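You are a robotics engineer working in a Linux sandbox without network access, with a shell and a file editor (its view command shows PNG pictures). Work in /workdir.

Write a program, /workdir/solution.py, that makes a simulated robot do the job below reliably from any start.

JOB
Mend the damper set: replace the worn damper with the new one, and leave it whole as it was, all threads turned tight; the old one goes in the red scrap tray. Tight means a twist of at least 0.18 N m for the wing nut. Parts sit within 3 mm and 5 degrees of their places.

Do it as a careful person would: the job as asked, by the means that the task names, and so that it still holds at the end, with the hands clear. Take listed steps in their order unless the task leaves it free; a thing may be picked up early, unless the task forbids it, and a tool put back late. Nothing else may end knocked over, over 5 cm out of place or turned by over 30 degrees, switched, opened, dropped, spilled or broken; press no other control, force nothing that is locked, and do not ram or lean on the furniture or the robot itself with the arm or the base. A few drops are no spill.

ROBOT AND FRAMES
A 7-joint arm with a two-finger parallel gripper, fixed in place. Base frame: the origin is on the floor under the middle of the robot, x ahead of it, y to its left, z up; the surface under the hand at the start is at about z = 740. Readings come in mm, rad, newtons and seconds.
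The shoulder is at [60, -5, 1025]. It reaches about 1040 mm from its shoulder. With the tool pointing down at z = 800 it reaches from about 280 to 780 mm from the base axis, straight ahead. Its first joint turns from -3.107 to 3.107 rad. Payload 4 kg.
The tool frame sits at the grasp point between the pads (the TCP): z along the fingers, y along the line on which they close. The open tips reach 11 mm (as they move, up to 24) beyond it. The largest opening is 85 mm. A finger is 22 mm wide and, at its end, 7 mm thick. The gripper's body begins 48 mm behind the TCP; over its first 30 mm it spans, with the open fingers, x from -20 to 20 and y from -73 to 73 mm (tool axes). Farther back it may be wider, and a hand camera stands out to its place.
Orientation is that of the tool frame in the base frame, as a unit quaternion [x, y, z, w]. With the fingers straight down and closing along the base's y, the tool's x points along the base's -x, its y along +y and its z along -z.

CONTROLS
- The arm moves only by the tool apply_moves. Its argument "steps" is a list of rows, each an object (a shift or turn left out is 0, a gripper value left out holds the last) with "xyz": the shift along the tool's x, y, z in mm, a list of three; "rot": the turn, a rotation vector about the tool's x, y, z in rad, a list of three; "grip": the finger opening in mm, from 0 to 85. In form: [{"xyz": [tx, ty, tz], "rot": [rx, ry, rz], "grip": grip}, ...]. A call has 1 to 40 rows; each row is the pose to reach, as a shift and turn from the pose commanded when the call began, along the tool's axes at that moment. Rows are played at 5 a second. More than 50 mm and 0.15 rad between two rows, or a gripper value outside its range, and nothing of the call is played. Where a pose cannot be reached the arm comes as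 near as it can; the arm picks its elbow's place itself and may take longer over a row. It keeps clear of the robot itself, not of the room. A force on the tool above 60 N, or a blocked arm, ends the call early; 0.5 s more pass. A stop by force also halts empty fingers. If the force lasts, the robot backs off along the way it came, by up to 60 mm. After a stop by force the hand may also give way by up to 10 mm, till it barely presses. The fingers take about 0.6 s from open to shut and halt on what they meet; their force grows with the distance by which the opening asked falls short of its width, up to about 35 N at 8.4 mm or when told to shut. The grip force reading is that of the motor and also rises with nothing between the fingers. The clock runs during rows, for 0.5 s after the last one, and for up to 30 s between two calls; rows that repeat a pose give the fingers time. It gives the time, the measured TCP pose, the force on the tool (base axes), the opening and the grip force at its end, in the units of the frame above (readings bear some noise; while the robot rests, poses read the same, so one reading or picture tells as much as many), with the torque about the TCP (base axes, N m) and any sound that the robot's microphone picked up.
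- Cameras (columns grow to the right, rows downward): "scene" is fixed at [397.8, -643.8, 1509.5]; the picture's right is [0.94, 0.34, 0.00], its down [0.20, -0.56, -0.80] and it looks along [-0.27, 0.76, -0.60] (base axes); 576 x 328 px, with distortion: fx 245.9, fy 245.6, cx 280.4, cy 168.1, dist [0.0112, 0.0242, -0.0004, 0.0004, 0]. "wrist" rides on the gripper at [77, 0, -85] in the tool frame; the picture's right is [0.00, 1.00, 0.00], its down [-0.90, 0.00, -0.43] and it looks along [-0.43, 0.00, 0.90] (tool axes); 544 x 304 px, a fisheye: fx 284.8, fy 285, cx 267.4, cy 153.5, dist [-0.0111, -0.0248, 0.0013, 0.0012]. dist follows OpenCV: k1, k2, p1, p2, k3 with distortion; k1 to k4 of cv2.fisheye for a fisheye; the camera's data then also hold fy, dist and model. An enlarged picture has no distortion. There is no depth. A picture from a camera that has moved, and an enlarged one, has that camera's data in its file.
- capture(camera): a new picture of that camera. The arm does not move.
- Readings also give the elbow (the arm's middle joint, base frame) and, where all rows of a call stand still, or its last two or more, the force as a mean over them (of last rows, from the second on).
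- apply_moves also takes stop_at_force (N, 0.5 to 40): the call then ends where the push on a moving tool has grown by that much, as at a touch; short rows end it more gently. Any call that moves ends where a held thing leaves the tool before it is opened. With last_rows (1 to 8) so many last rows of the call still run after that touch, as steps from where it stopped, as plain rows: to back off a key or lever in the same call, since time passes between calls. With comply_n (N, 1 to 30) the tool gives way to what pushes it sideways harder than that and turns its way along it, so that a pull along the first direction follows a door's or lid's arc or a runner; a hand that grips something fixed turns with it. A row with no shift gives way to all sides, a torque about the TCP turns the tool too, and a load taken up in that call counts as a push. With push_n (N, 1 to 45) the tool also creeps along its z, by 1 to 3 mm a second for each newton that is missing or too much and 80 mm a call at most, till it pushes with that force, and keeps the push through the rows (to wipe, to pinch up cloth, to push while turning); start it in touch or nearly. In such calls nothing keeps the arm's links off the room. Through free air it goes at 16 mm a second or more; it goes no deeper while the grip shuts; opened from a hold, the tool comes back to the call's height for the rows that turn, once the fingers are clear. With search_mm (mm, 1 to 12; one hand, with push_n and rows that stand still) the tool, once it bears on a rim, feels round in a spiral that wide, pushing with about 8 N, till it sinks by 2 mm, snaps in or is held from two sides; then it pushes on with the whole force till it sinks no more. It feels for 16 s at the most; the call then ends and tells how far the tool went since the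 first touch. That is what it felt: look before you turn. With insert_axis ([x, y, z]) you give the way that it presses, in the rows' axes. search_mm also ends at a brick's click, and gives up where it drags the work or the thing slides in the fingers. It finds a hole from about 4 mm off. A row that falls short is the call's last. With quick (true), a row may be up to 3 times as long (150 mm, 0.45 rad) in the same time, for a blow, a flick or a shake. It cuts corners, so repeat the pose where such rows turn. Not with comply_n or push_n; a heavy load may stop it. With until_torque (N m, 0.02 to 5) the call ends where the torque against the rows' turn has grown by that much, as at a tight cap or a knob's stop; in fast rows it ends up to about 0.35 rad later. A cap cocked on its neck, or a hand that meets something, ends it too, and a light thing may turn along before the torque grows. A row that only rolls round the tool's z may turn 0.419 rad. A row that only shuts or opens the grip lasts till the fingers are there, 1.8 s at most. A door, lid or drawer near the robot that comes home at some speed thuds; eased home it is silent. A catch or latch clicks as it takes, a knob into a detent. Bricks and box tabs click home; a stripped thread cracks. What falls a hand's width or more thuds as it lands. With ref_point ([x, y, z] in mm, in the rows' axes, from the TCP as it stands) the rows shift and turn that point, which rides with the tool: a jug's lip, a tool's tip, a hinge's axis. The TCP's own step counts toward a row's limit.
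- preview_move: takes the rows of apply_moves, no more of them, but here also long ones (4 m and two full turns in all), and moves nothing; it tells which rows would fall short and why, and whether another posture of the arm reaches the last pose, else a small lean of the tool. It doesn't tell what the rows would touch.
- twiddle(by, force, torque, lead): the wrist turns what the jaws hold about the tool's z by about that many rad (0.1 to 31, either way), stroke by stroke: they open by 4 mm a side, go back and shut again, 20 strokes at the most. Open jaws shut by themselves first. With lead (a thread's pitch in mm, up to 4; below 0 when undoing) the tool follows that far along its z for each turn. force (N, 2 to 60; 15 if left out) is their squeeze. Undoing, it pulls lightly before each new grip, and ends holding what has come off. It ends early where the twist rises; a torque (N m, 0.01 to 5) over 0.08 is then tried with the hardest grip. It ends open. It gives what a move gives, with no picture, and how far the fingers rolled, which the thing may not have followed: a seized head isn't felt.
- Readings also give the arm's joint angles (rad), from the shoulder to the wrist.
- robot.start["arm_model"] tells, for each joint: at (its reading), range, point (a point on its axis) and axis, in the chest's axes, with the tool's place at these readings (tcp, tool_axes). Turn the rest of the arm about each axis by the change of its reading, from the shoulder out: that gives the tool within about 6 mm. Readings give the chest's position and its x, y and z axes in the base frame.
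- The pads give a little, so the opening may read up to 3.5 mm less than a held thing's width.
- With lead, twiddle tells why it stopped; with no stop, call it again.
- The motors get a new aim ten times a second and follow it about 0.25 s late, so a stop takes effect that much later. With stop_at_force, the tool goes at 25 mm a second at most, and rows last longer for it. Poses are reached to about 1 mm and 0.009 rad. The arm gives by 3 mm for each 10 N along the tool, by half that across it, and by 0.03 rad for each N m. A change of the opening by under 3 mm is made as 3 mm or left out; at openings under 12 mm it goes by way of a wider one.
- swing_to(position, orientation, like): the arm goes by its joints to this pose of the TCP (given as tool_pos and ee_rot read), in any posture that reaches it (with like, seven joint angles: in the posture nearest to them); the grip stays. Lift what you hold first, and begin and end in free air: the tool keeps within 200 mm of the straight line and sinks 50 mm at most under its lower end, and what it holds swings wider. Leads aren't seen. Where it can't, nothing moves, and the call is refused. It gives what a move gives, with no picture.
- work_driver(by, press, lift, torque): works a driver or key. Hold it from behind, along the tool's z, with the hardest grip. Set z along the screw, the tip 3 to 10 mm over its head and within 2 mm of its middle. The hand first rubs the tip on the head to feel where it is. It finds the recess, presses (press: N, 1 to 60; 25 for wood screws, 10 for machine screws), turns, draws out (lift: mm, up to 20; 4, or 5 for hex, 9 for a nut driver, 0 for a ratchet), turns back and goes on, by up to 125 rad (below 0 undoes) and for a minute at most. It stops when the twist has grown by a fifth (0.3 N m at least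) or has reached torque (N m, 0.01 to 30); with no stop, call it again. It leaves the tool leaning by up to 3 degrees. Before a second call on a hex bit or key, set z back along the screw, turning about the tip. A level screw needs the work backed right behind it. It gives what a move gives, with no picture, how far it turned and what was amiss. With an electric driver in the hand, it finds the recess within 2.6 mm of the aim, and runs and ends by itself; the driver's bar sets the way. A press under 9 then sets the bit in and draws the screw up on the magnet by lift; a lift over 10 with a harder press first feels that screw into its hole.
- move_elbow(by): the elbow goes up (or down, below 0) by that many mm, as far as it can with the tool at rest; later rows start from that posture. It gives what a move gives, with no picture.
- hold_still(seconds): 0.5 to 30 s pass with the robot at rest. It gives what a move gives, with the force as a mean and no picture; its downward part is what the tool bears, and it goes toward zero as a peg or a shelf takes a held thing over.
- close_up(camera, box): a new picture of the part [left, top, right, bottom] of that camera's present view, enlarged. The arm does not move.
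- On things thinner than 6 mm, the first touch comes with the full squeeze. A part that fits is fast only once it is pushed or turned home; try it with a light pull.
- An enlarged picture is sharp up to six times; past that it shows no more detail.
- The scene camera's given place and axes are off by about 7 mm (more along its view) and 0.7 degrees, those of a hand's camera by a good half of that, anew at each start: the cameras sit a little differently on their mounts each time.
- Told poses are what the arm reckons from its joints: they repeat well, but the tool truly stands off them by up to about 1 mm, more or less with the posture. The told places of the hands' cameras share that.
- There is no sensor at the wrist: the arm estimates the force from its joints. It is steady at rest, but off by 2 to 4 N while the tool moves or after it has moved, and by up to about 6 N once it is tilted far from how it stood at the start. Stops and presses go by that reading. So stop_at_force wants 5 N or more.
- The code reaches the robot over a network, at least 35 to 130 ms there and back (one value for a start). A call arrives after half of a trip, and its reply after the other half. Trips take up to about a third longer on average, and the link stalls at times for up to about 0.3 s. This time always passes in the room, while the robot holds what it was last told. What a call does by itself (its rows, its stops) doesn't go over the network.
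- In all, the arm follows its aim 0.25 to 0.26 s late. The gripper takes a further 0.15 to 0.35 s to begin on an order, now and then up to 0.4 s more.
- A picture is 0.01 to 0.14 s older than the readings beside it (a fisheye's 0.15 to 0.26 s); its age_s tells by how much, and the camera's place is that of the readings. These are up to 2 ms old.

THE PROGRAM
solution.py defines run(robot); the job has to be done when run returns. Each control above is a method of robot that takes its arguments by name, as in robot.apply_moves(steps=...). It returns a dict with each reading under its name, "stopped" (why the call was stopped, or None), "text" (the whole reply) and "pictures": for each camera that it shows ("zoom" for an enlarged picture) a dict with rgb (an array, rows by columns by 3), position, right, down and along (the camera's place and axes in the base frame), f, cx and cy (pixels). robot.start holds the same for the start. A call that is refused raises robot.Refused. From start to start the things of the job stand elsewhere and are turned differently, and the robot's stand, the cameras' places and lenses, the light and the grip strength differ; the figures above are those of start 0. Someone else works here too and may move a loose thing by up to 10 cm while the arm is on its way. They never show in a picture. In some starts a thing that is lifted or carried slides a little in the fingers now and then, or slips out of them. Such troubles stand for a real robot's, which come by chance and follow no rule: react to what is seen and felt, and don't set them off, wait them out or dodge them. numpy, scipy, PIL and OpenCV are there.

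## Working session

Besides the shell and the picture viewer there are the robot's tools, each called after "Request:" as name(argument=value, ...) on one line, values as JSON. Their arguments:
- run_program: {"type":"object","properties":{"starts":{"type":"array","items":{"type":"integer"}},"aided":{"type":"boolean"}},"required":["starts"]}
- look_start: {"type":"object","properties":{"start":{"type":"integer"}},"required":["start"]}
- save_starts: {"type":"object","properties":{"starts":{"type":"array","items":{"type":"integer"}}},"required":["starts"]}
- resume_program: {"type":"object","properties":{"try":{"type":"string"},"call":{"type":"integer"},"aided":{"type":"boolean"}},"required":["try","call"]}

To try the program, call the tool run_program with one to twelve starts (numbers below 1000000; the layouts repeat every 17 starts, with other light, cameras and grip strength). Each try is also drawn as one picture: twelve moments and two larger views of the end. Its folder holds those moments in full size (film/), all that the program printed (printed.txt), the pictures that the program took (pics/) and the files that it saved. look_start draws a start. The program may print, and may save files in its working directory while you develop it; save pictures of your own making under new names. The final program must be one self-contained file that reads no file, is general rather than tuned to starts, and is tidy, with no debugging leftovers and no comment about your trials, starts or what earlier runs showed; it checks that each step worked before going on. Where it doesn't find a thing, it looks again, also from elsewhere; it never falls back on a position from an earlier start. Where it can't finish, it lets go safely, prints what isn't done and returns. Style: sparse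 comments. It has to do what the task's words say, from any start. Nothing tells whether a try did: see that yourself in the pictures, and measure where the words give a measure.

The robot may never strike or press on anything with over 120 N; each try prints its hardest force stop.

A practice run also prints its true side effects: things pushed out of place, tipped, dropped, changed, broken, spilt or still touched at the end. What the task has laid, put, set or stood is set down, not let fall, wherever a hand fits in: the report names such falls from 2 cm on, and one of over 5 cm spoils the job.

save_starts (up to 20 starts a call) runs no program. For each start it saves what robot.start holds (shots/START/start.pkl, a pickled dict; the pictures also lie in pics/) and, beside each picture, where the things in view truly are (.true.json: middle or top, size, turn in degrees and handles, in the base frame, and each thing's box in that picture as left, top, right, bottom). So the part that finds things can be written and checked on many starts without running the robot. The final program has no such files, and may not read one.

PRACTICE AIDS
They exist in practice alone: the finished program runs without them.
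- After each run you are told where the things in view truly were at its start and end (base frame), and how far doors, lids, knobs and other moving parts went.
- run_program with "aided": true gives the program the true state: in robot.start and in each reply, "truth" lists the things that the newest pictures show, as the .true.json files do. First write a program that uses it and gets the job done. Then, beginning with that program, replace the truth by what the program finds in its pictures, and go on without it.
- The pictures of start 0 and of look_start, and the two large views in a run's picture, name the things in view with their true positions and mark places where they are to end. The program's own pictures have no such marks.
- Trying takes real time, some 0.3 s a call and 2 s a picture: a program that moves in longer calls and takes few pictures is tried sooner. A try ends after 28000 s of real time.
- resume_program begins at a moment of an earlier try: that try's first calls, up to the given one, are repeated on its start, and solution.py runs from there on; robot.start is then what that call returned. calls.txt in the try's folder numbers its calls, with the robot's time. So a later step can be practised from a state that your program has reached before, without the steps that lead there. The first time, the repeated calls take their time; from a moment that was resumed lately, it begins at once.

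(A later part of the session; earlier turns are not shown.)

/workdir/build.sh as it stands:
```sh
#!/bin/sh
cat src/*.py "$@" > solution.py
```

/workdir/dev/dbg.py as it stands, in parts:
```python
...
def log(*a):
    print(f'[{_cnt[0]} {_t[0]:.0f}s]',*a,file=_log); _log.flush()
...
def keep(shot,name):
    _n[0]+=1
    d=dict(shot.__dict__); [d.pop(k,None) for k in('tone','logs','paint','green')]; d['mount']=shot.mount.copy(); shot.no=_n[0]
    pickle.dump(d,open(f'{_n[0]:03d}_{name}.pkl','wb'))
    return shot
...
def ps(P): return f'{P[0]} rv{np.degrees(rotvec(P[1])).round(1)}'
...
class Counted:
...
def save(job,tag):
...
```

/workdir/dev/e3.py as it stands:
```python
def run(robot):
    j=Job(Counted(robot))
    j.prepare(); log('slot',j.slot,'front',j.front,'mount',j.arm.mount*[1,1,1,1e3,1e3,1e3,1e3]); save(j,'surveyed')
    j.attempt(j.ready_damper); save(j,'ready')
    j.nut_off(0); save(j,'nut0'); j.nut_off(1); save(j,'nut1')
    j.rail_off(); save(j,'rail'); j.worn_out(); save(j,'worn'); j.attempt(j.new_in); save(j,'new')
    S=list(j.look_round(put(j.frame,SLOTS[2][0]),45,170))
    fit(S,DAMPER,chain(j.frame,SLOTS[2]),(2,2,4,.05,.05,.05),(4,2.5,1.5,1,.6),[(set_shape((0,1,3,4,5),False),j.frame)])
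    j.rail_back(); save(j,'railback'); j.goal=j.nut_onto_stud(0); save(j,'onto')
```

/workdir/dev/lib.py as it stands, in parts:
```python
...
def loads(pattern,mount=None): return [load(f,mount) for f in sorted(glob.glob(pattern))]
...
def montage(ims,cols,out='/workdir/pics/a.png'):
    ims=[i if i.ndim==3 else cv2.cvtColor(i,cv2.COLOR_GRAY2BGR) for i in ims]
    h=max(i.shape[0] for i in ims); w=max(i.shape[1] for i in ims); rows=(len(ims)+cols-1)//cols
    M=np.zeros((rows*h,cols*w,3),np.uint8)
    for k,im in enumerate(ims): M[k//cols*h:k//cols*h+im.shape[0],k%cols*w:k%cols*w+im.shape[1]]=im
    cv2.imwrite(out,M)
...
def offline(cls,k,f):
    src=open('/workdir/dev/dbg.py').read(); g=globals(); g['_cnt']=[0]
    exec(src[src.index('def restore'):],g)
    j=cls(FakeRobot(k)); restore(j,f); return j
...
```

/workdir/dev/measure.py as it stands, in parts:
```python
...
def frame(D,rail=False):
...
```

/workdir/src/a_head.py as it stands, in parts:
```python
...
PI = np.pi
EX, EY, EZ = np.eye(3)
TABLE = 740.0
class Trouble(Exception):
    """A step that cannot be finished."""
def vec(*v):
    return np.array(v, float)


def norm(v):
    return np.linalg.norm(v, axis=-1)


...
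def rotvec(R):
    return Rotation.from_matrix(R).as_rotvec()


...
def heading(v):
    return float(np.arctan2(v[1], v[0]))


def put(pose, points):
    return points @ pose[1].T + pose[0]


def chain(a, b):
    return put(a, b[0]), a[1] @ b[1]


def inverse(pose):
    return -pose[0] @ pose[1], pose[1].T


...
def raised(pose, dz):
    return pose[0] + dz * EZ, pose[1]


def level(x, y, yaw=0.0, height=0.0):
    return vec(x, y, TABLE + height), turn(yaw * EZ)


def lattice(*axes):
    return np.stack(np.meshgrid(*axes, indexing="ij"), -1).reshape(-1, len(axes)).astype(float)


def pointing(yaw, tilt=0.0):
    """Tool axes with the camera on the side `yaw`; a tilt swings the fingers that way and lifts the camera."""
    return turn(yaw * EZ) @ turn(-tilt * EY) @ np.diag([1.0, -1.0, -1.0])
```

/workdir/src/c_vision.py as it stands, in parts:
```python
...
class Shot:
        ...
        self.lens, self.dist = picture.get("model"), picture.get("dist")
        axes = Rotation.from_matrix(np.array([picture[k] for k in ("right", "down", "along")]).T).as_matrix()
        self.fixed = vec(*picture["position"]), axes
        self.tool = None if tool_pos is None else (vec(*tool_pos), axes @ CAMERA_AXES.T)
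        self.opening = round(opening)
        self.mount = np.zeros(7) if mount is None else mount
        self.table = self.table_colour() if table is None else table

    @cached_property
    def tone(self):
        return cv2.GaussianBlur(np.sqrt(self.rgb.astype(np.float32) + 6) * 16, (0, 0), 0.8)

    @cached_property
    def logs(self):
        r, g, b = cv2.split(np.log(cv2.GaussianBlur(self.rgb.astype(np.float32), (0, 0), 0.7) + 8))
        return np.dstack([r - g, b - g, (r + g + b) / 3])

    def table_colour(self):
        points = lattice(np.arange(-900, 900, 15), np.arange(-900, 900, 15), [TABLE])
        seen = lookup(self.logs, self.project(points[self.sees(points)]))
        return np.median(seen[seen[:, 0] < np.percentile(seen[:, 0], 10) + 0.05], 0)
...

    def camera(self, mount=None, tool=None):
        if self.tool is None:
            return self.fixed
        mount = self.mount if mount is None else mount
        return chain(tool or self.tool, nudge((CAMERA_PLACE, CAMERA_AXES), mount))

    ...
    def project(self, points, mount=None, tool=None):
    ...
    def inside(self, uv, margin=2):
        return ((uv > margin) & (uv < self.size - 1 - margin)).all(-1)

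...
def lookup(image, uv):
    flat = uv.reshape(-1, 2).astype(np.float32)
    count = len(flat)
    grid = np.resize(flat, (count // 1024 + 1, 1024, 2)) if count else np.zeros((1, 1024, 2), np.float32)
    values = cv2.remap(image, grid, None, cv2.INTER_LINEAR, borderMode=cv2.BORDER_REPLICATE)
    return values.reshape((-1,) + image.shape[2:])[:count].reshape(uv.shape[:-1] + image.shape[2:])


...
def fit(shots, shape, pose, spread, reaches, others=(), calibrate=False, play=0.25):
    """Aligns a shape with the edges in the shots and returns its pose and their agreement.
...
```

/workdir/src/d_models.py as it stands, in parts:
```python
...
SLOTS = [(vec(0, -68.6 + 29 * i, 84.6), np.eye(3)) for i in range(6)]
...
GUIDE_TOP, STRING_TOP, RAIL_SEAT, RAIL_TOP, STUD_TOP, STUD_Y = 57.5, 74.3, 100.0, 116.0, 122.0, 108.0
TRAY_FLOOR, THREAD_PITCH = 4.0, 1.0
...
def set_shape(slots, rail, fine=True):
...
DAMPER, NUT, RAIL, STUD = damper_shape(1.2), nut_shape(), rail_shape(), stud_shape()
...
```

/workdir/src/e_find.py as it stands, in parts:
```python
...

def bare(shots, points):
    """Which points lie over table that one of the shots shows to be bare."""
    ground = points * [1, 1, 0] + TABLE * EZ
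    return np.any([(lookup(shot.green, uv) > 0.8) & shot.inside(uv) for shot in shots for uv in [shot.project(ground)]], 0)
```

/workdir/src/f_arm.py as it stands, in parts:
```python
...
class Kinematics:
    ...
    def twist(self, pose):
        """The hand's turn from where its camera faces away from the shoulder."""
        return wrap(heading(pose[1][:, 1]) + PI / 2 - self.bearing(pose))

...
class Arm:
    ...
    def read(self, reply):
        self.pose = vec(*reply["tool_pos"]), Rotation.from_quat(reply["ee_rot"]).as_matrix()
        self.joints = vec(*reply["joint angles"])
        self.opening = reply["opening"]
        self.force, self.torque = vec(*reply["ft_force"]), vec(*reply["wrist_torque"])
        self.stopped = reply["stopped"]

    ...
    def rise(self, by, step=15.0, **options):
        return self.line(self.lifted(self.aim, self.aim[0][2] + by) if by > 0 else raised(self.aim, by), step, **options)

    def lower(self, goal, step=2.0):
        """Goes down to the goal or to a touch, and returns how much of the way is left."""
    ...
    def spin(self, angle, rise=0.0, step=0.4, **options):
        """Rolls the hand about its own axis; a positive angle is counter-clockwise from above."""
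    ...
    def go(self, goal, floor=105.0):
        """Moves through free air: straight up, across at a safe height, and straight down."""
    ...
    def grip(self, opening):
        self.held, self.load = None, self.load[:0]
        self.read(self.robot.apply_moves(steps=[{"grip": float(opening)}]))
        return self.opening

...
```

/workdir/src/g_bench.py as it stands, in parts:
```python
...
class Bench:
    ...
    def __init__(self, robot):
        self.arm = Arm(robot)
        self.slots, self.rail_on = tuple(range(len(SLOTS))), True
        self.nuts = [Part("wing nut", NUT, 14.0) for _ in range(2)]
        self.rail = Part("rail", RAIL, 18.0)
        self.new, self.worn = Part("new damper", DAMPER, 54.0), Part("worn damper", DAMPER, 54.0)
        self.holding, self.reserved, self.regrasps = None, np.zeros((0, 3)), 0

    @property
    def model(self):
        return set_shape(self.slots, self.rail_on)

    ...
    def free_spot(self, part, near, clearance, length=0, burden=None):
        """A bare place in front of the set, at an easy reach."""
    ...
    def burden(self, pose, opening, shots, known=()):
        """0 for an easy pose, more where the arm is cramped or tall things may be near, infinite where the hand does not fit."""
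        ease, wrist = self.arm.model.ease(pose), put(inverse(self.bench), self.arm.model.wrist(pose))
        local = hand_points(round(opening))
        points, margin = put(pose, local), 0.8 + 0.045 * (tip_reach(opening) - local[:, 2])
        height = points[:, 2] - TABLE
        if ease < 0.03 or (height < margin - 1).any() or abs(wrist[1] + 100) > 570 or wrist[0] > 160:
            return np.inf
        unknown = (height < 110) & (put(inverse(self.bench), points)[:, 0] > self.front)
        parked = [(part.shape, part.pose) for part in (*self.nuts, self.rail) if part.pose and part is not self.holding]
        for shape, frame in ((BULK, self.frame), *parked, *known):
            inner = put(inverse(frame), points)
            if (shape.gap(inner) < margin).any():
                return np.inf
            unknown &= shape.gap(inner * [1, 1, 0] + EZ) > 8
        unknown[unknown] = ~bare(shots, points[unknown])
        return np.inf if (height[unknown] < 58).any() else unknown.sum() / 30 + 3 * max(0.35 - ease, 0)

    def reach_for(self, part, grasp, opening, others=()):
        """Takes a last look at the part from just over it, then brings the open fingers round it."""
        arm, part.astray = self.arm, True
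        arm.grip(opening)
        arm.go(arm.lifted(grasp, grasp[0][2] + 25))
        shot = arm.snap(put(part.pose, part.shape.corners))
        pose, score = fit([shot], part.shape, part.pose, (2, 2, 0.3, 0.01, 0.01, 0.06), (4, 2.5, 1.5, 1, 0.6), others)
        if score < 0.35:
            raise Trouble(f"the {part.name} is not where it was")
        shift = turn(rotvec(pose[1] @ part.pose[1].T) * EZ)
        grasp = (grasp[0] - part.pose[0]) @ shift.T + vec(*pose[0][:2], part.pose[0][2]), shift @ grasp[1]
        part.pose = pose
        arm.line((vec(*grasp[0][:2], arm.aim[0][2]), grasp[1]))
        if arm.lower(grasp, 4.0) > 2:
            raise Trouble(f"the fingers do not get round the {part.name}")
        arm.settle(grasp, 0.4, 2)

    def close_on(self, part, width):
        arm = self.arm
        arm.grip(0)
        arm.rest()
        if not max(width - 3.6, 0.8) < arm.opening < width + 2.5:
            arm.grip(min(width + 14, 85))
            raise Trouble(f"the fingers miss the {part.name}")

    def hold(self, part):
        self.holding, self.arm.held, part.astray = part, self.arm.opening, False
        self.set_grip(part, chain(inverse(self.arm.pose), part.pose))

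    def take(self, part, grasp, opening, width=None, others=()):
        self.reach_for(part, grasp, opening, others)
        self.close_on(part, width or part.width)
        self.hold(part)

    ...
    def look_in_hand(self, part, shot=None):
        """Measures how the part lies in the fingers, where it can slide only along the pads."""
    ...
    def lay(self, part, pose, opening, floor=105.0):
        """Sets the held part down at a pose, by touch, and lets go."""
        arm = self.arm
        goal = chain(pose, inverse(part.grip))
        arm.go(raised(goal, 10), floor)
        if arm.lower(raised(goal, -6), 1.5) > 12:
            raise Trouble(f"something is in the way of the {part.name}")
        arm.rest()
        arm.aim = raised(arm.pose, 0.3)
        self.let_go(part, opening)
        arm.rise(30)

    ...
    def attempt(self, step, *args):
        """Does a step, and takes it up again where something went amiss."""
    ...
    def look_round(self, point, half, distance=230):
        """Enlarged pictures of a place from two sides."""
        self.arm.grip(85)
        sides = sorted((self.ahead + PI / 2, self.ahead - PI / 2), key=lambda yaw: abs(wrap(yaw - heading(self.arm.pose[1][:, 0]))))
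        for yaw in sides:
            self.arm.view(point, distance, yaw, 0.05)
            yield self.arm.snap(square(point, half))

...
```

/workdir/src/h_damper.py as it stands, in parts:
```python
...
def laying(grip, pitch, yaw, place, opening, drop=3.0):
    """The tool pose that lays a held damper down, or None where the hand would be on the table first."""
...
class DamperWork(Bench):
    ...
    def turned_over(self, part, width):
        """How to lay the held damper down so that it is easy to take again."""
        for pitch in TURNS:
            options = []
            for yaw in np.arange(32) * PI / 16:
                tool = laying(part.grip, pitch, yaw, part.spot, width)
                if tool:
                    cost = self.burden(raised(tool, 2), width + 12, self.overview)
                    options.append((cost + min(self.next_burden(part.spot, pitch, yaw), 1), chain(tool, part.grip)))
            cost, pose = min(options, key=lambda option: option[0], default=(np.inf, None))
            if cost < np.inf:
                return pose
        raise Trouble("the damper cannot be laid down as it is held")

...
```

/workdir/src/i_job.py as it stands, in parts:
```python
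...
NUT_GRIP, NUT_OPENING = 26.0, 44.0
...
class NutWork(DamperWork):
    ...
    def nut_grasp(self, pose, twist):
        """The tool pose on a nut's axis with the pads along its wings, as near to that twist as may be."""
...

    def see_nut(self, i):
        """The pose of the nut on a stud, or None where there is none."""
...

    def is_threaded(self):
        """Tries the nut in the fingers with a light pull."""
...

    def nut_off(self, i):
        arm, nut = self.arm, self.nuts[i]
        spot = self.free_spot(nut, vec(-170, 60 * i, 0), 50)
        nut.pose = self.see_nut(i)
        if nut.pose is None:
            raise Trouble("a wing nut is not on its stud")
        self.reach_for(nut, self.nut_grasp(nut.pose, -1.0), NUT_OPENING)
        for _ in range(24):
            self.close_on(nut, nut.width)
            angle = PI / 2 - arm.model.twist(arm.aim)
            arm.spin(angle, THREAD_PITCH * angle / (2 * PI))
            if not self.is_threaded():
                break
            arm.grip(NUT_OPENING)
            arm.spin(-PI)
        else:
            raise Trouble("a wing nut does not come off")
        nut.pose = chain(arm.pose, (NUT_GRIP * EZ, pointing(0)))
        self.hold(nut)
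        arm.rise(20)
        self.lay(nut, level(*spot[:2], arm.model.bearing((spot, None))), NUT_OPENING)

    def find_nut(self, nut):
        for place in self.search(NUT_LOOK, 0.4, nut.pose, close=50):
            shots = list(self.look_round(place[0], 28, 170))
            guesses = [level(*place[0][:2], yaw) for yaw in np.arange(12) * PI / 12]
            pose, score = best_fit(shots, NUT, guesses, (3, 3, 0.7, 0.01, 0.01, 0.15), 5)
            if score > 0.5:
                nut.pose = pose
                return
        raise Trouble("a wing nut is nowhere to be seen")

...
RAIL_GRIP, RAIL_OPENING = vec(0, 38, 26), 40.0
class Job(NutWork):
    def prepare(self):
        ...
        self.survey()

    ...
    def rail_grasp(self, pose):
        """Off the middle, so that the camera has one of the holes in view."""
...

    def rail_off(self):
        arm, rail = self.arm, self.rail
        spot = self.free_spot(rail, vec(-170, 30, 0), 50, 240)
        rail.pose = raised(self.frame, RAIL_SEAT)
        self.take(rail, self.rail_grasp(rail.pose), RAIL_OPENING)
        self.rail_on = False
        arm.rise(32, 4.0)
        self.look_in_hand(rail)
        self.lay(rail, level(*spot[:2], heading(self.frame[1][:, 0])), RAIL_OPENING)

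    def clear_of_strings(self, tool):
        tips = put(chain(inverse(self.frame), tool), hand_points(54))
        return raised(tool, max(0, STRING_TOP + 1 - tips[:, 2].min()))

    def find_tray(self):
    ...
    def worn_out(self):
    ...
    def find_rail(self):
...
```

View /workdir/pics/a.png

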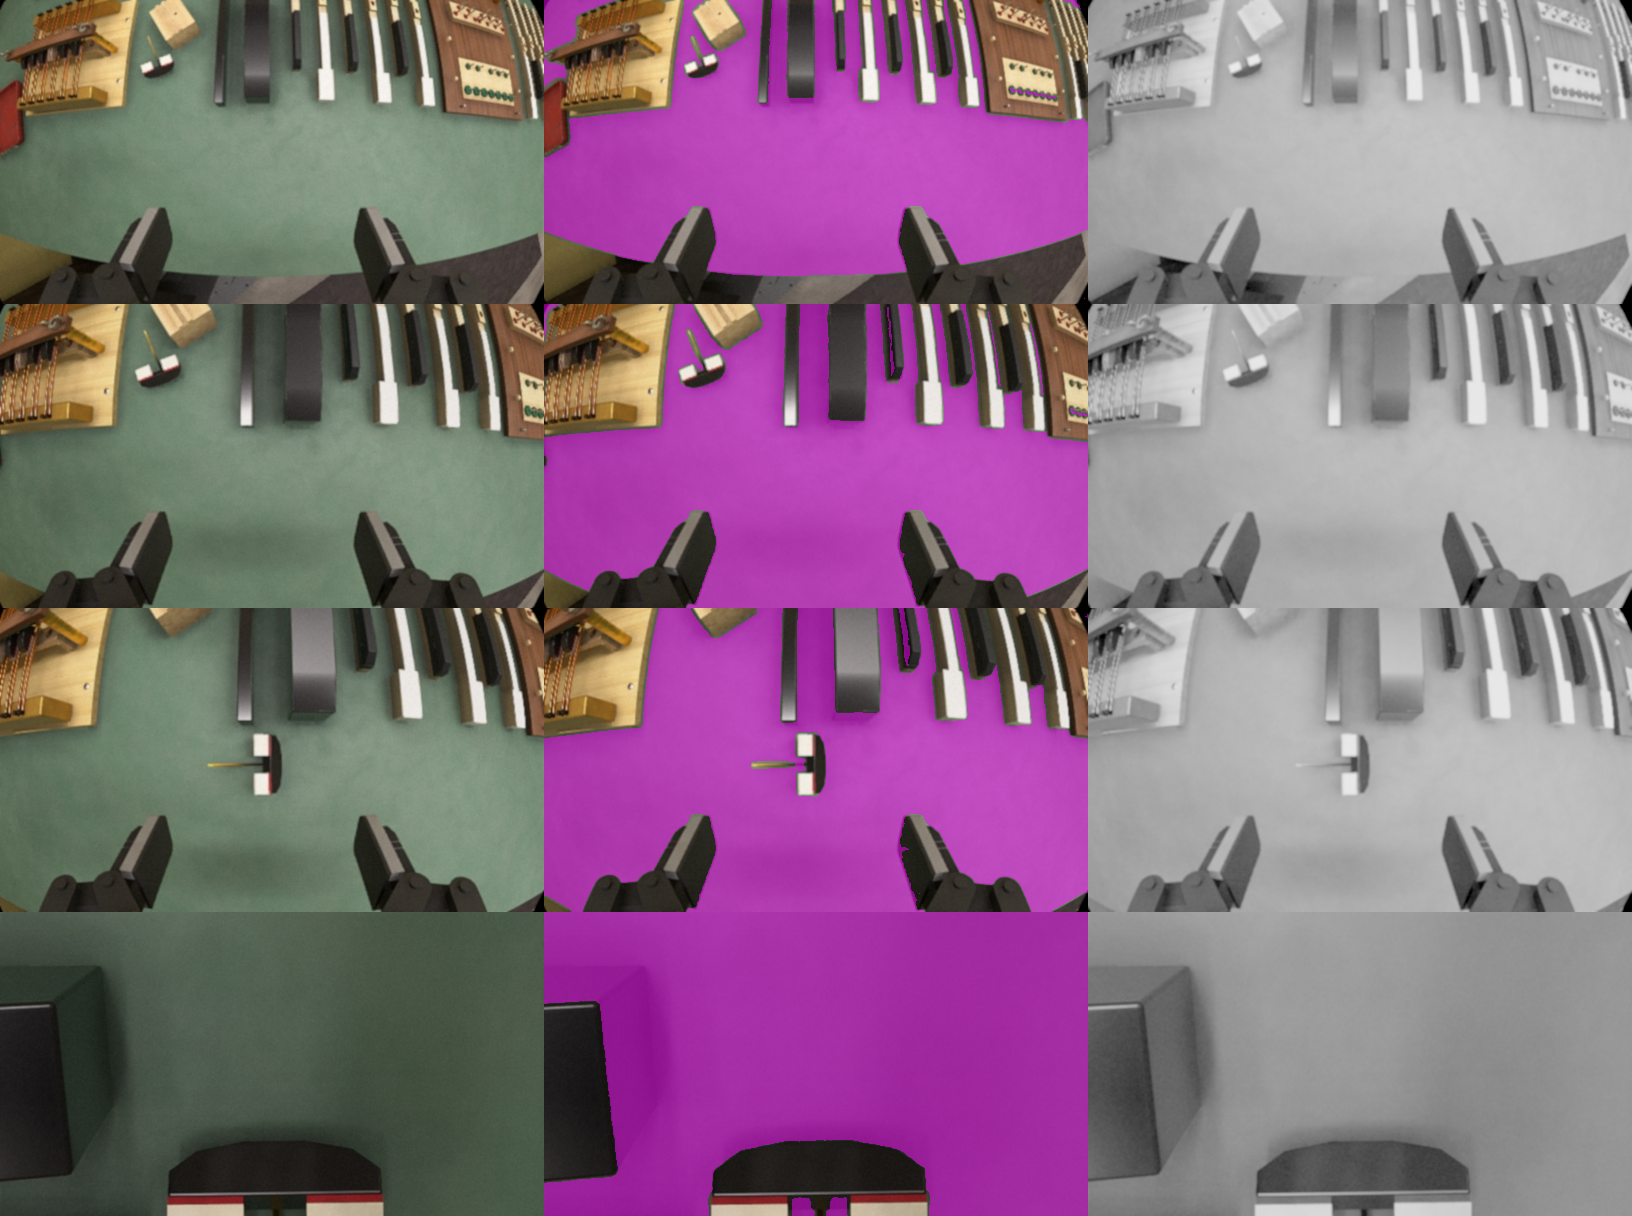

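```bash
cd /workdir && python3 - <<'E'
s=open('src/c_vision.py').read()
s=s.replace('''    def camera(self, mount=None''','''    @cached_property
    def lit(self):
        return np.float32(self.logs[..., 2] > np.median(self.logs[self.green > 0, 2]) - 0.25)

    def camera(self, mount=None''')
open('src/c_vision.py','w').write(s)
s=open('src/e_find.py').read()
i=s.index('def bare(')
s=s[:i]+'''def bare(shots, points):
    """Which points lie over bare table. Dark green may be a glossy wall, so there the space above must be empty too."""
    columns = (points * [1, 1, 0])[:, None] + np.outer(TABLE + np.arange(0, 91, 7), EZ)
    free = np.zeros(len(points), bool)
    for shot in shots:
        uv = shot.project(columns)
        green = (lookup(shot.green, uv) > 0.8) & shot.inside(uv)
        free |= green[:, 0] & ((lookup(shot.lit, uv[:, 0]) > 0.8) | green.all(1))
    return free


'''
open('src/e_find.py','w').write(s)
s=open('src/g_bench.py').read()
s=s.replace('''        self.holding, self.reserved, self.regrasps = None, np.zeros((0, 3)), 0
''','''        self.holding, self.regrasps = None, 0
        self.reserved, self.barred = np.zeros((0, 3)), []
''')
s=s.replace('''        unknown = (height < 110) &''','''        if any(norm(p - pose[0]) < 15 and norm(rotvec(R @ pose[1].T)) < 0.3 for p, R in self.barred):
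            return np.inf
        unknown = (height < 110) &''')
s=s.replace('''        if arm.lower(grasp, 4.0) > 2:
''','''        if arm.lower(grasp, 4.0) > 2:
            self.barred.append(grasp)
''')
s=s.replace('''        if arm.lower(raised(goal, -6), 1.5) > 12:
''','''        if arm.lower(raised(goal, -6), 1.5) > 12:
            self.barred.append(goal)
''')
open('src/g_bench.py','w').write(s)
s=open('dev/dbg.py').read()
s=s.replace("('tone','logs','paint','green')","('tone','logs','paint','green','lit')")
open('dev/dbg.py','w').write(s)
E
cat > /tmp/v.py <<'E'
exec(open('/workdir/dev/lib.py').read())
ims=[]
for d,fr,pats in (('019_start5',(630,110),['009*','01[01]*']),('019_start5',(630,110),['009*','01[01345]*']),('017_start9',(580,110),['009*','01[01]*']),('017_start9',(580,110),['009*','01[01345]*'])):
    S=[s for p in pats for s in loads(f'runs/{d}/{p}.pkl')]
    xs=np.arange(200,-420,-2); ys=np.arange(450,-650,-2)
    m=bare(S,lattice(fr[0]+xs,fr[1]+ys,[740])).reshape(len(xs),-1)
    ims.append(np.uint8(m*200+20))
montage(ims,2)
E
python3 /tmp/v.py
```

```text
(no output)
```

View /workdir/pics/a.png

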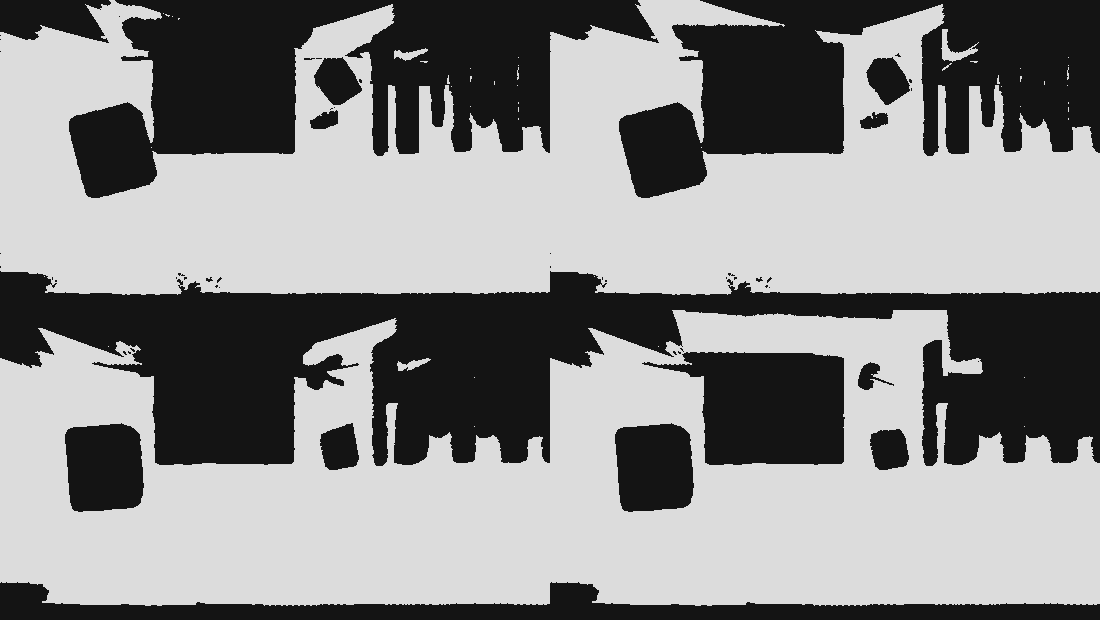

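```bash
cd /workdir && ./build.sh dev/dbg.py dev/e3.py; cat > dev/show.sh <<'E'
#!/bin/sh
# usage: show.sh run [from-call] : condensed log
awk -v f=${2:-0} '{n=substr($1,2)+0; if(n>=f) print}' /workdir/runs/$1/log.txt | grep -v ' scan\| spin\| shut\|STOP play<line<lower' | sed 's/ F \[[^]]*\] T \[[^]]*\]//; s/<attempt//; s/<run//; s/  */ /g' | cut -c1-${3:-200}
E
chmod +x dev/show.sh
```

```text
(no output)
```

Request:
run_program(starts=[5], aided=true)

```text
start 5: the program crashed; ended at 1315 s after 811 calls; force stops 0; side effects: none; picture: runs/020_start5/film.png
truly, at the start (base frame, mm): damper middle [630.0, 182.0, 802.0], turned -90.0 degrees; damper middle [630.0, 153.0, 802.0], turned -90.0 degrees; damper middle [630.0, 124.0, 802.0], turned -90.0 degrees; new damper middle [605.0, -85.0, 764.0], turned 16.0 degrees; damper middle [630.0, 66.0, 802.0], turned -90.0 degrees; damper middle [630.0, 37.0, 802.0], turned -90.0 degrees; damper rail middle [630.0, 110.0, 848.0], turned -90.0 degrees; wing nut middle [630.0, 218.0, 865.0], turned -90.0 degrees; wing nut middle [630.0, 2.0, 865.0], turned -90.0 degrees; worn damper middle [630.0, 95.0, 802.0], turned -90.0 degrees; red scrap tray top [525.0, 335.0, 744.0], turned 104.0 degrees; bass key block middle [612.0, -257.0, 784.0], turned -90.0 degrees; key slip middle [640.0, -199.0, 757.0], turned 0.0 degrees
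truly, at the end (base frame, mm): damper middle [630.0, 182.0, 802.0], turned -90.0 degrees; damper middle [630.0, 153.0, 802.0], turned -90.0 degrees; damper middle [630.0, 124.0, 802.0], turned -90.0 degrees; new damper middle [409.0, -307.0, 751.0], turned -104.0 degrees; damper middle [630.0, 66.0, 802.0], turned -90.0 degrees; damper middle [630.0, 37.0, 802.0], turned -90.0 degrees; damper rail middle [630.0, 110.0, 848.0], turned -90.0 degrees; wing nut middle [462.0, 170.0, 749.0], turned -15.0 degrees; wing nut middle [470.0, 110.0, 749.0], turned 17.0 degrees; worn damper middle [630.0, 95.0, 802.0], turned -90.0 degrees; red scrap tray top [525.0, 335.0, 744.0], turned 104.0 degrees; scrap tray middle [525.0, 335.0, 752.0], turned -76.0 degrees; damper stand middle [664.0, -117.0, 766.0], turned -57.0 degrees; key slip middle [640.0, -199.0, 757.0], turned 0.0 degrees
Traceback (most recent call last):
  File "solution.py", line 1584, in run
    j.nut_off(0); save(j,'nut0'); j.nut_off(1); save(j,'nut1')
                                  ~~~~~~~~~^^^
  File "solution.py", line 1315, in nut_off
    self.lay(nut, level(*spot[:2], arm.model.bearing((spot, None))), NUT_OPENING)
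    ~~~~~~~~^^^^^^^^^^^^^^^^^^^^^^^^^^^^^^^^^^^^^^^^^^^^^^^^^^^^^^^^^^^^^^^^^^^^^
  File "solution.py", line 1080, in lay
    arm.go(raised(goal, 10), floor)
    ~~~~~~^^^^^^^^^^^^^^^^^^^^^^^^^
  File "solution.py", line 1515, in _w
    r=f(*a,**k); after(r,*a,**k); return r
  File "solution.py", line 793, in go
    if norm(self.aim[0] - goal[0]) > 0.1 and not self.line(goal):
                                                 ~~~~~~~~~^^^^^^
  File "solution.py", line 711, in line
    return self.play([(p + (goal[0] - p) * k / n, turn(w * k / n) @ R) for k in range(1, n + 1)], **options)
           ~~~~~~~~~^^^^^^^^^^^^^^^^^^^^^^^^^^^^^^^^^^^^^^^^^^^^^^^^^^^^^^^^^^^^^^^^^^^^^^^^^^^^^^^^^^^^^^^^
  File "solution.py", line 703, in play
    self.check_hold()
    ~~~~~~~~~~~~~~~^^
  File "solution.py", line 692, in check_hold
    raise Trouble("a part slipped out of the fingers")
<run_path>.Trouble: a part slipped out of the fingers
```

```bash
cd /workdir && dev/show.sh 020_start5 36 170 | grep -v 'fit reach_for\|spot\|lower reach' | head -90
```

```text
[47 76s] fit best:measure_damper<find_damper<ready_damper DAMPER [13, 14] 0.68 [586.09 -91.26 754.53] rv[109.4 -81.6 -38.1]
[68 104s] fit look_in_hand<ready_damper DAMPER [18] 0.83 [-1.14 0.29 11.05] rv[-42.9 -43.9 81.8] d [-0.69 -0.65 -0.3 ] [ 1.36 -1.31 0.24]
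[75 119s] lower lay<ready_damper left 7.7 p [ 420.8 -280. 765.4] err [ 0. -0.1 0. ] [0. 0. 0.] g 54.1 q [-0.35 0.8 0.4 1.75 -0.29 0.73 -1.88] 
[77 121s] let go new damper [ 420.54 -279.5 754.3 ] rv[ 79.7 118.9 54.9]
[93 150s] fit best:measure_damper<find_damper<ready_damper DAMPER [20, 21] 0.64 [ 420.24 -279.72 754.54] rv[ 79.9 120. 53.6]
[108 174s] fit look_in_hand<ready_damper DAMPER [24] 0.83 [ 1.32 0.15 11.27] rv[-4.4 -4.2 90.6] d [ 0.25 0.19 -0.15] [-0.23 1.68 0.53]
[113 181s] lower lay<ready_damper left 8.4 p [ 415. -283. 764.6] err [ 0.2 -0.1 0. ] [0. 0. 0.] g 54.1 q [-1.04 0.88 0.17 2.04 -1.42 0.91 -0.28] 
[115 183s] let go new damper [ 421.19 -280.34 755.53] rv[ 79.6 119. 54.2]
[129 208s] fit best:measure_damper<find_damper<ready_damper DAMPER [26, 27] 0.65 [ 421.11 -280.14 754.53] rv[ 80. 119.8 53.7]
[144 234s] STOP play<line<rise stopped in row 3: the held thing left the tool; the commanded pose is now the measured one
[144 234s] TROUBLE check_hold<play<line a part slipped out of the fingers
[145 236s] let go new damper [ 420.89 -280.66 789.22] rv[ 79.8 119.5 54.1]
[159 260s] fit best:measure_damper<find_damper<ready_damper DAMPER [31, 32] 0.65 [ 377.3 -298.1 754.48] rv[ 79.6 120.3 53.9]
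[179 289s] fit look_in_hand<ready_damper DAMPER [36] 0.81 [ 1.41 0.2 11.29] rv[-3.4 -4.8 89.1] d [ 0.29 -0.47 -0.2 ] [ 1.01 1.95 -0.58]
[184 296s] lower lay<ready_damper left 6.4 p [ 414.8 -283.9 763. ] err [0. 0. 0.] [0.06 0.01 0.15] g 54.1 q [-1.15 0.89 0.03 2.01 -1.32 0.83 -0.36] 
[186 298s] let go new damper [ 420.99 -280.89 753.93] rv[ 79.5 118.9 54.8]
[200 323s] fit best:measure_damper<find_damper<ready_damper DAMPER [38, 39] 0.64 [ 422.83 -279.94 754.87] rv[ 79.9 120. 53.6]
[217 349s] fit look_in_hand<ready_damper DAMPER [42] 0.74 [ 0.84 0.13 11.12] rv[-6.6 -5.1 90.9] d [ 0.37 0.29 -0.07] [-1.08 0.74 0.53]
[223 357s] lower lay<ready_damper left 6.0 p [ 414.2 -282.8 763. ] err [ 0. 0.9 -0.3] [0.06 0.02 0.15] g 54.1 q [-1.03 0.86 0.16 2.05 -1.42 0.87 -0.28] 
[225 360s] let go new damper [ 420.62 -280.47 754.27] rv[ 79.2 119.1 54.7]
[239 384s] fit best:measure_damper<find_damper<ready_damper DAMPER [44, 45] 0.65 [ 421.88 -279.87 754.89] rv[ 79.8 120. 53.8]
[257 412s] fit look_in_hand<ready_damper DAMPER [48] 0.71 [ 0.81 0.15 11.29] rv[-6.1 -4.1 91. ] d [ 0.22 1.2 -0.1 ] [-1.5 1.18 1.33]
[262 418s] lower lay<ready_damper left 6.3 p [ 413.8 -282.7 763.3] err [0. 0. 0.] [ 0.04 0.01 -0.1 ] g 54.3 q [-0.96 0.88 0.28 2.06 -1.48 0.97 -0.25] 
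[264 421s] let go new damper [ 420.37 -280.1 754.45] rv[ 79.7 119. 54.6]
[280 448s] fit best:measure_damper<find_damper<ready_damper DAMPER [50, 51] 0.65 [ 422.16 -279.18 754.43] rv[ 80.2 119.7 53.7]
[298 475s] fit look_in_hand<ready_damper DAMPER [54] 0.73 [ 1.5 0.08 12.1 ] rv[-5.3 -4.9 89.6] d [ 0.37 0.26 -0.08] [-0.3 0.79 0.37]
[303 482s] lower lay<ready_damper left 7.3 p [ 413.9 -283. 763.8] err [0.2 0.2 0. ] [-0.06 0.1 0.11] g 54.1 q [-0.98 0.88 0.26 2.04 -1.44 0.96 -0.31] 
[305 484s] let go new damper [ 420.47 -280.23 753.91] rv[ 80.1 118.7 54.8]
[318 508s] fit best:measure_damper<find_damper<ready_damper DAMPER [56, 57] 0.64 [ 422.21 -278.95 754.64] rv[ 79.9 120. 53.6]
[334 533s] fit look_in_hand<ready_damper DAMPER [60] 0.83 [ 1.68 0.19 11.43] rv[-3.9 -4.2 89.9] d [ 0.39 0.04 -0.17] [0.22 1.87 0.05]
[339 540s] lower lay<ready_damper left 7.6 p [ 414.1 -283.1 763.5] err [0.1 0. 0. ] [-0.1 -0.02 -0.04] g 54.1 q [-1.03 0.89 0.2 2.03 -1.42 0.94 -0.29] 
[341 542s] let go new damper [ 420.3 -280.34 754.15] rv[ 79.4 118.8 54.5]
[354 566s] fit best:measure_damper<find_damper<ready_damper DAMPER [62, 63] 0.64 [ 422.3 -279.3 753.99] rv[ 80. 119.8 53.7]
[371 593s] fit look_in_hand<ready_damper DAMPER [66] 0.78 [ 0.9 0.03 11.53] rv[-4.1 -5. 90. ] d [-0.02 -0.48 -0.11] [0.3 0.66 0.21]
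[376 600s] lower lay<ready_damper left 6.6 p [ 414.8 -283.6 762.7] err [0.2 0. 0. ] [-0.01 0.04 -0.02] g 54.1 q [-1.06 0.88 0.15 2.03 -1.39 0.89 -0.31] 
[378 602s] let go new damper [ 421.51 -280.65 753.73] rv[ 79.6 118.7 54.4]
[393 629s] fit best:measure_damper<find_damper<ready_damper DAMPER [68, 69] 0.65 [ 423.45 -279.93 754.75] rv[ 79.7 120.1 53.8]
[410 656s] fit look_in_hand<ready_damper DAMPER [72] 0.81 [ 1.45 0.13 12.4 ] rv[-1.9 -0.8 90.6] d [ 0.31 0.67 -0.15] [-0.8 1.88 0.7 ]
[416 663s] lower lay<ready_damper left 7.4 p [ 413.8 -283.8 763.4] err [0.3 0.1 0. ] [0. 0. 0.] g 54.1 q [-1.04 0.93 0.24 2.04 -1.47 1.03 -0.21] 
[418 666s] let go new damper [ 421.35 -280.71 753.95] rv[ 80. 118.9 54.7]
[433 691s] fit best:measure_damper<find_damper<ready_damper DAMPER [74, 75] 0.64 [ 423.64 -279.47 754.39] rv[ 79.6 120.2 53.8]
[450 717s] fit look_in_hand<ready_damper DAMPER [78] 0.81 [ 1.04 0.14 10.9 ] rv[-4.7 -4.3 90.5] d [ 0.37 0.4 -0.08] [-0.55 1.51 0.44]
[456 725s] lower lay<ready_damper left 6.5 p [ 415. -283.4 762.8] err [0.2 0. 0. ] [-0.04 -0.01 0.1 ] g 54.1 q [-0.91 0.9 0.35 2.04 -1.47 1.04 -0.27] 
[458 728s] let go new damper [ 421.16 -280.74 754.15] rv[ 79.9 119.2 54.4]
[459 729s] TROUBLE ready_damper the new damper does not come to lie right
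[473 754s] fit best:measure_damper<find_damper<ready_damper DAMPER [80, 81] 0.64 [ 423.17 -279.56 754.36] rv[ 79.8 120. 53.8]
[493 782s] fit look_in_hand<ready_damper DAMPER [85] 0.88 [ 0.42 0.1 11.15] rv[-4.1 -3.8 90.7] d [-0.11 0.28 -0.28] [-0.8 1.89 0.8 ]
[498 789s] lower lay<ready_damper left 6.0 p [ 413.5 -283.3 762.3] err [0. 0. 0.] [0. 0. 0.] g 54.1 q [-1.09 0.89 0.13 2.03 -1.39 0.9 -0.29] 
[500 791s] let go new damper [ 420.39 -280.29 754.06] rv[ 79.6 118.9 55.4]
[516 820s] fit best:measure_damper<find_damper<ready_damper DAMPER [87, 88] 0.64 [ 421.52 -279.26 754.76] rv[ 79.3 120.6 53.7]
[535 848s] fit look_in_hand<ready_damper DAMPER [91] 0.85 [ 0.7 0.28 11.85] rv[-3.2 -4.5 88.9] d [ 0.4 -0.46 -0.17] [ 1.17 2.17 -0.62]
[541 856s] lower lay<ready_damper left 6.2 p [ 413.4 -282.9 762.9] err [-0.6 0.4 -0.2] [ 0.13 0.13 -0.05] g 54.1 q [-1.02 0.89 0.21 2.02 -1.4 0.95 -0.33] 
[543 858s] let go new damper [ 420.56 -279.82 753.99] rv[ 79.9 119.2 54.2]
[557 883s] fit best:measure_damper<find_damper<ready_damper DAMPER [93, 94] 0.63 [ 422.47 -278.63 754.22] rv[ 80. 119.7 53.8]
[574 909s] fit look_in_hand<ready_damper DAMPER [97] 0.77 [ 1.14 0.05 12.31] rv[-4.8 -3.7 90.5] d [-0.06 0.4 -0.24] [-0.85 1.66 0.6 ]
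[581 928s] lower lay<ready_damper left 6.2 p [ 416.5 -290.3 759.9] err [0. 0. 0.] [0.08 0.06 0.05] g 54.1 q [-1.18 1.24 -0.11 1.22 -0.59 1.49 2.6 ] 
[583 931s] let go new damper [ 420.62 -280.09 754.48] rv[-124.8 24.8 -12.3]
[592 945s] go view<look_round<measure_damper p [ 412.6 -282.3 880.1] err [-0.5 -1.52 0.56] [ 0.38 -0.17 0.08] g 85.3 q [-0.66 0.54 0.07 1.71 -0.1 0.93 2.36] 
[598 955s] fit best:measure_damper<find_damper<ready_damper DAMPER [99, 100] 0.69 [ 417.97 -286.16 747.45] rv[-88.3 17.3 -17.7]
[602 962s] SAVED ready
[615 983s] fit best:see_nut<nut_off NUT [103, 104] 0.9 [630.32 1.83 857.25] rv[-0.1 0.2 89.9]
[707 1139s] lower lay<nut_off left 7.6 p [470.8 109.4 767.6] err [0. 0. 0.] [0. 0. 0.] g 14.0 q [ 0.28 0.69 0.04 1.93 -0.05 0.53 0.06] 
[709 1141s] let go wing nut [470.69 109.44 741.6 ] rv[ 0.1 0.2 15.2]
[710 1142s] SAVED nut0
[723 1163s] fit best:see_nut<nut_off NUT [107, 108] 0.9 [630.42 217.94 857.35] rv[-0.1 0.2 90. ]
[811 1315s] STOP play<line<go stopped in row 6: the held thing left the tool; the commanded pose is now the measured one
[811 1315s] TROUBLE check_hold<play<line a part slipped out of the fingers
```

```bash
cd /workdir && python3 - <<'E'
s=open('src/h_damper.py').read()
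s=s.replace("tool = laying(part.grip, pitch, yaw, part.spot, width)","tool = laying(part.grip, pitch, yaw, part.spot, width, 7)")
open('src/h_damper.py','w').write(s)
s=open('src/i_job.py').read()
i=s.index('    def nut_off'); k=s.index('    def find_nut')
s=s[:i]+'''    def beside(self, i):
        """A place next to a stud, so that a nut need not be carried over the strings."""
        stud = put(inverse(self.bench), self.stud(i)[0])
        place = put(self.bench, vec(-50, 1.5 * stud[1], STUD_TOP + NUT_GRIP + 10))
        return place, pointing(heading(place - self.arm.model.shoulder) + PI / 2)

    def unscrew(self, nut):
        arm = self.arm
        self.reach_for(nut, self.nut_grasp(nut.pose, -1.0), NUT_OPENING)
        for _ in range(24):
            self.close_on(nut, nut.width)
            angle = PI / 2 - arm.model.twist(arm.aim)
            arm.spin(angle, THREAD_PITCH * angle / (2 * PI))
            if not self.is_threaded():
                nut.pose = chain(arm.pose, (NUT_GRIP * EZ, pointing(0)))
                return self.hold(nut)
            arm.grip(NUT_OPENING)
            arm.spin(-PI)
        raise Trouble("a wing nut does not come off")

    def nut_off(self, i):
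        arm, nut = self.arm, self.nuts[i]
        if self.holding is not nut:
            seat = self.see_nut(i)
            if seat is None:
                return self.find_nut(nut)
            nut.spot = self.free_spot(nut, put(inverse(self.bench), self.beside(i)[0]) * EY - 170 * EX, 50)
            nut.pose = seat
            self.unscrew(nut)
            arm.rise(12)
            arm.go(self.beside(i))
        self.lay(nut, level(*nut.spot[:2], heading(arm.pose[1][:, 0])), NUT_OPENING)

'''+s[k:]
s=s.replace('''            arm.rise(20)
        R = pointing''','''            arm.rise(20)
            arm.go(self.beside(i))
        R = pointing''')
i=s.index('    def rail_off'); k=s.index('    def clear_of_strings')
s=s[:i]+'''    def rail_off(self):
        arm, rail = self.arm, self.rail
        if self.holding is not rail:
            if not self.rail_on:
                return self.find_rail()
            rail.spot = self.free_spot(rail, vec(-170, 0, 0), 50, 240)
            rail.pose = raised(self.frame, RAIL_SEAT)
            self.take(rail, self.rail_grasp(rail.pose), RAIL_OPENING)
            self.rail_on = False
            arm.rise(32, 4.0)
        self.look_in_hand(rail)
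        self.lay(rail, level(*rail.spot[:2], heading(self.frame[1][:, 0])), RAIL_OPENING)

'''+s[k:]
open('src/i_job.py','w').write(s)
E
cat > dev/e3.py <<'E'
def run(robot):
    j=Job(Counted(robot))
    j.prepare(); log('slot',j.slot,'front',j.front,'frame',ps(j.frame),'mount',j.arm.mount*[1,1,1,1e3,1e3,1e3,1e3]); save(j,'surveyed')
    j.attempt(j.ready_damper); save(j,'ready')
    j.attempt(j.nut_off,0); save(j,'nut0'); j.attempt(j.nut_off,1); save(j,'nut1')
    j.attempt(j.rail_off); save(j,'rail'); j.worn_out(); save(j,'worn'); j.attempt(j.new_in); save(j,'new')
    S=list(j.look_round(put(j.frame,SLOTS[2][0]),45,170))
    fit(S,DAMPER,chain(j.frame,SLOTS[2]),(2,2,4,.05,.05,.05),(4,2.5,1.5,1,.6),[(set_shape((0,1,3,4,5),False),j.frame)])
    j.attempt(j.rail_back); save(j,'railback'); j.goal=j.attempt(j.nut_onto_stud,0); save(j,'onto')
E
./build.sh dev/dbg.py dev/e3.py
```

```text
(no output)
```

Request:
run_program(starts=[2,11], aided=true)

```text
start 2: the program crashed; ended at 342 s after 238 calls; force stops 0; side effects: none; picture: runs/021_start2/film.png
truly, at the start (base frame, mm): damper middle [680.0, 232.0, 802.0], turned -90.0 degrees; damper middle [680.0, 203.0, 802.0], turned -90.0 degrees; damper middle [680.0, 174.0, 802.0], turned -90.0 degrees; new damper middle [700.0, -39.0, 751.0], turned -100.0 degrees; damper middle [680.0, 116.0, 802.0], turned -90.0 degrees; damper middle [680.0, 87.0, 802.0], turned -90.0 degrees; damper rail middle [680.0, 160.0, 848.0], turned -90.0 degrees; wing nut middle [680.0, 268.0, 865.0], turned -90.0 degrees; wing nut middle [680.0, 52.0, 865.0], turned -90.0 degrees; worn damper middle [680.0, 145.0, 802.0], turned -90.0 degrees; red scrap tray top [621.0, 398.0, 744.0], turned 83.0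 degrees
truly, at the end (base frame, mm): damper middle [680.0, 232.0, 802.0], turned -90.0 degrees; damper middle [680.0, 203.0, 802.0], turned -90.0 degrees; damper middle [680.0, 174.0, 802.0], turned -90.0 degrees; new damper middle [700.0, -39.0, 751.0], turned -100.0 degrees; damper middle [680.0, 116.0, 802.0], turned -90.0 degrees; damper middle [680.0, 87.0, 802.0], turned -90.0 degrees; damper rail middle [680.0, 160.0, 848.0], turned -90.0 degrees; wing nut middle [680.0, 268.0, 865.0], turned -90.0 degrees; wing nut middle [680.0, 52.0, 865.0], turned -90.0 degrees; worn damper middle [680.0, 145.0, 802.0], turned -90.0 degrees; red scrap tray top [621.0, 398.0, 744.0], turned 83.0 degrees; scrap tray middle [621.0, 398.0, 752.0], turned -97.0 degrees
Traceback (most recent call last):
  File "solution.py", line 1598, in run
    j.attempt(j.ready_damper); save(j,'ready')
    ~~~~~~~~~^^^^^^^^^^^^^^^^
  File "solution.py", line 1106, in attempt
    raise last
  File "solution.py", line 1100, in attempt
    return step(*args)
  File "solution.py", line 1254, in ready_damper
    grasp, width = self.turning_grasp(part.pose, shots)
                   ~~~~~~~~~~~~~~~~~~^^^^^^^^^^^^^^^^^^
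  File "solution.py", line 1212, in turning_grasp
    raise Trouble("there is no room to take the damper")
<run_path>.Trouble: there is no room to take the damper

start 11: the program crashed; ended at 4948 s after 3241 calls; force stops 0; side effects: none; picture: runs/021_start11/film.png
truly, at the start (base frame, mm): damper middle [630.0, 332.0, 802.0], turned -90.0 degrees; damper middle [630.0, 303.0, 802.0], turned -90.0 degrees; damper middle [630.0, 274.0, 802.0], turned -90.0 degrees; new damper middle [521.0, 57.0, 751.0], turned -20.0 degrees; damper middle [630.0, 216.0, 802.0], turned -90.0 degrees; damper middle [630.0, 187.0, 802.0], turned -90.0 degrees; damper rail middle [630.0, 260.0, 848.0], turned -90.0 degrees; wing nut middle [630.0, 368.0, 865.0], turned -90.0 degrees; wing nut middle [630.0, 152.0, 865.0], turned -90.0 degrees; worn damper middle [630.0, 245.0, 802.0], turned -90.0 degrees; red scrap tray top [578.0, 517.0, 744.0], turned 77.0 degrees
truly, at the end (base frame, mm): damper middle [630.0, 332.0, 802.0], turned -90.0 degrees; damper middle [630.0, 303.0, 802.0], turned -90.0 degrees; damper middle [630.0, 274.0, 802.0], turned -90.0 degrees; new damper middle [352.0, 400.0, 764.0], turned 113.0 degrees; damper middle [630.0, 216.0, 802.0], turned -90.0 degrees; damper middle [630.0, 187.0, 802.0], turned -90.0 degrees; damper rail middle [630.0, 260.0, 848.0], turned -90.0 degrees; wing nut middle [630.0, 368.0, 865.0], turned -90.0 degrees; wing nut middle [630.0, 152.0, 865.0], turned -90.0 degrees; worn damper middle [630.0, 245.0, 802.0], turned -90.0 degrees; red scrap tray top [578.0, 517.0, 744.0], turned 77.0 degrees; scrap tray middle [578.0, 517.0, 752.0], turned -103.0 degrees; damper stand middle [625.0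, 72.0, 766.0], turned -85.0 degrees
Traceback (most recent call last):
  File "solution.py", line 1598, in run
    j.attempt(j.ready_damper); save(j,'ready')
    ~~~~~~~~~^^^^^^^^^^^^^^^^
  File "solution.py", line 1106, in attempt
    raise last
  File "solution.py", line 1100, in attempt
    return step(*args)
  File "solution.py", line 1261, in ready_damper
    raise Trouble("the new damper does not come to lie right")
<run_path>.Trouble: the new damper does not come to lie right
```

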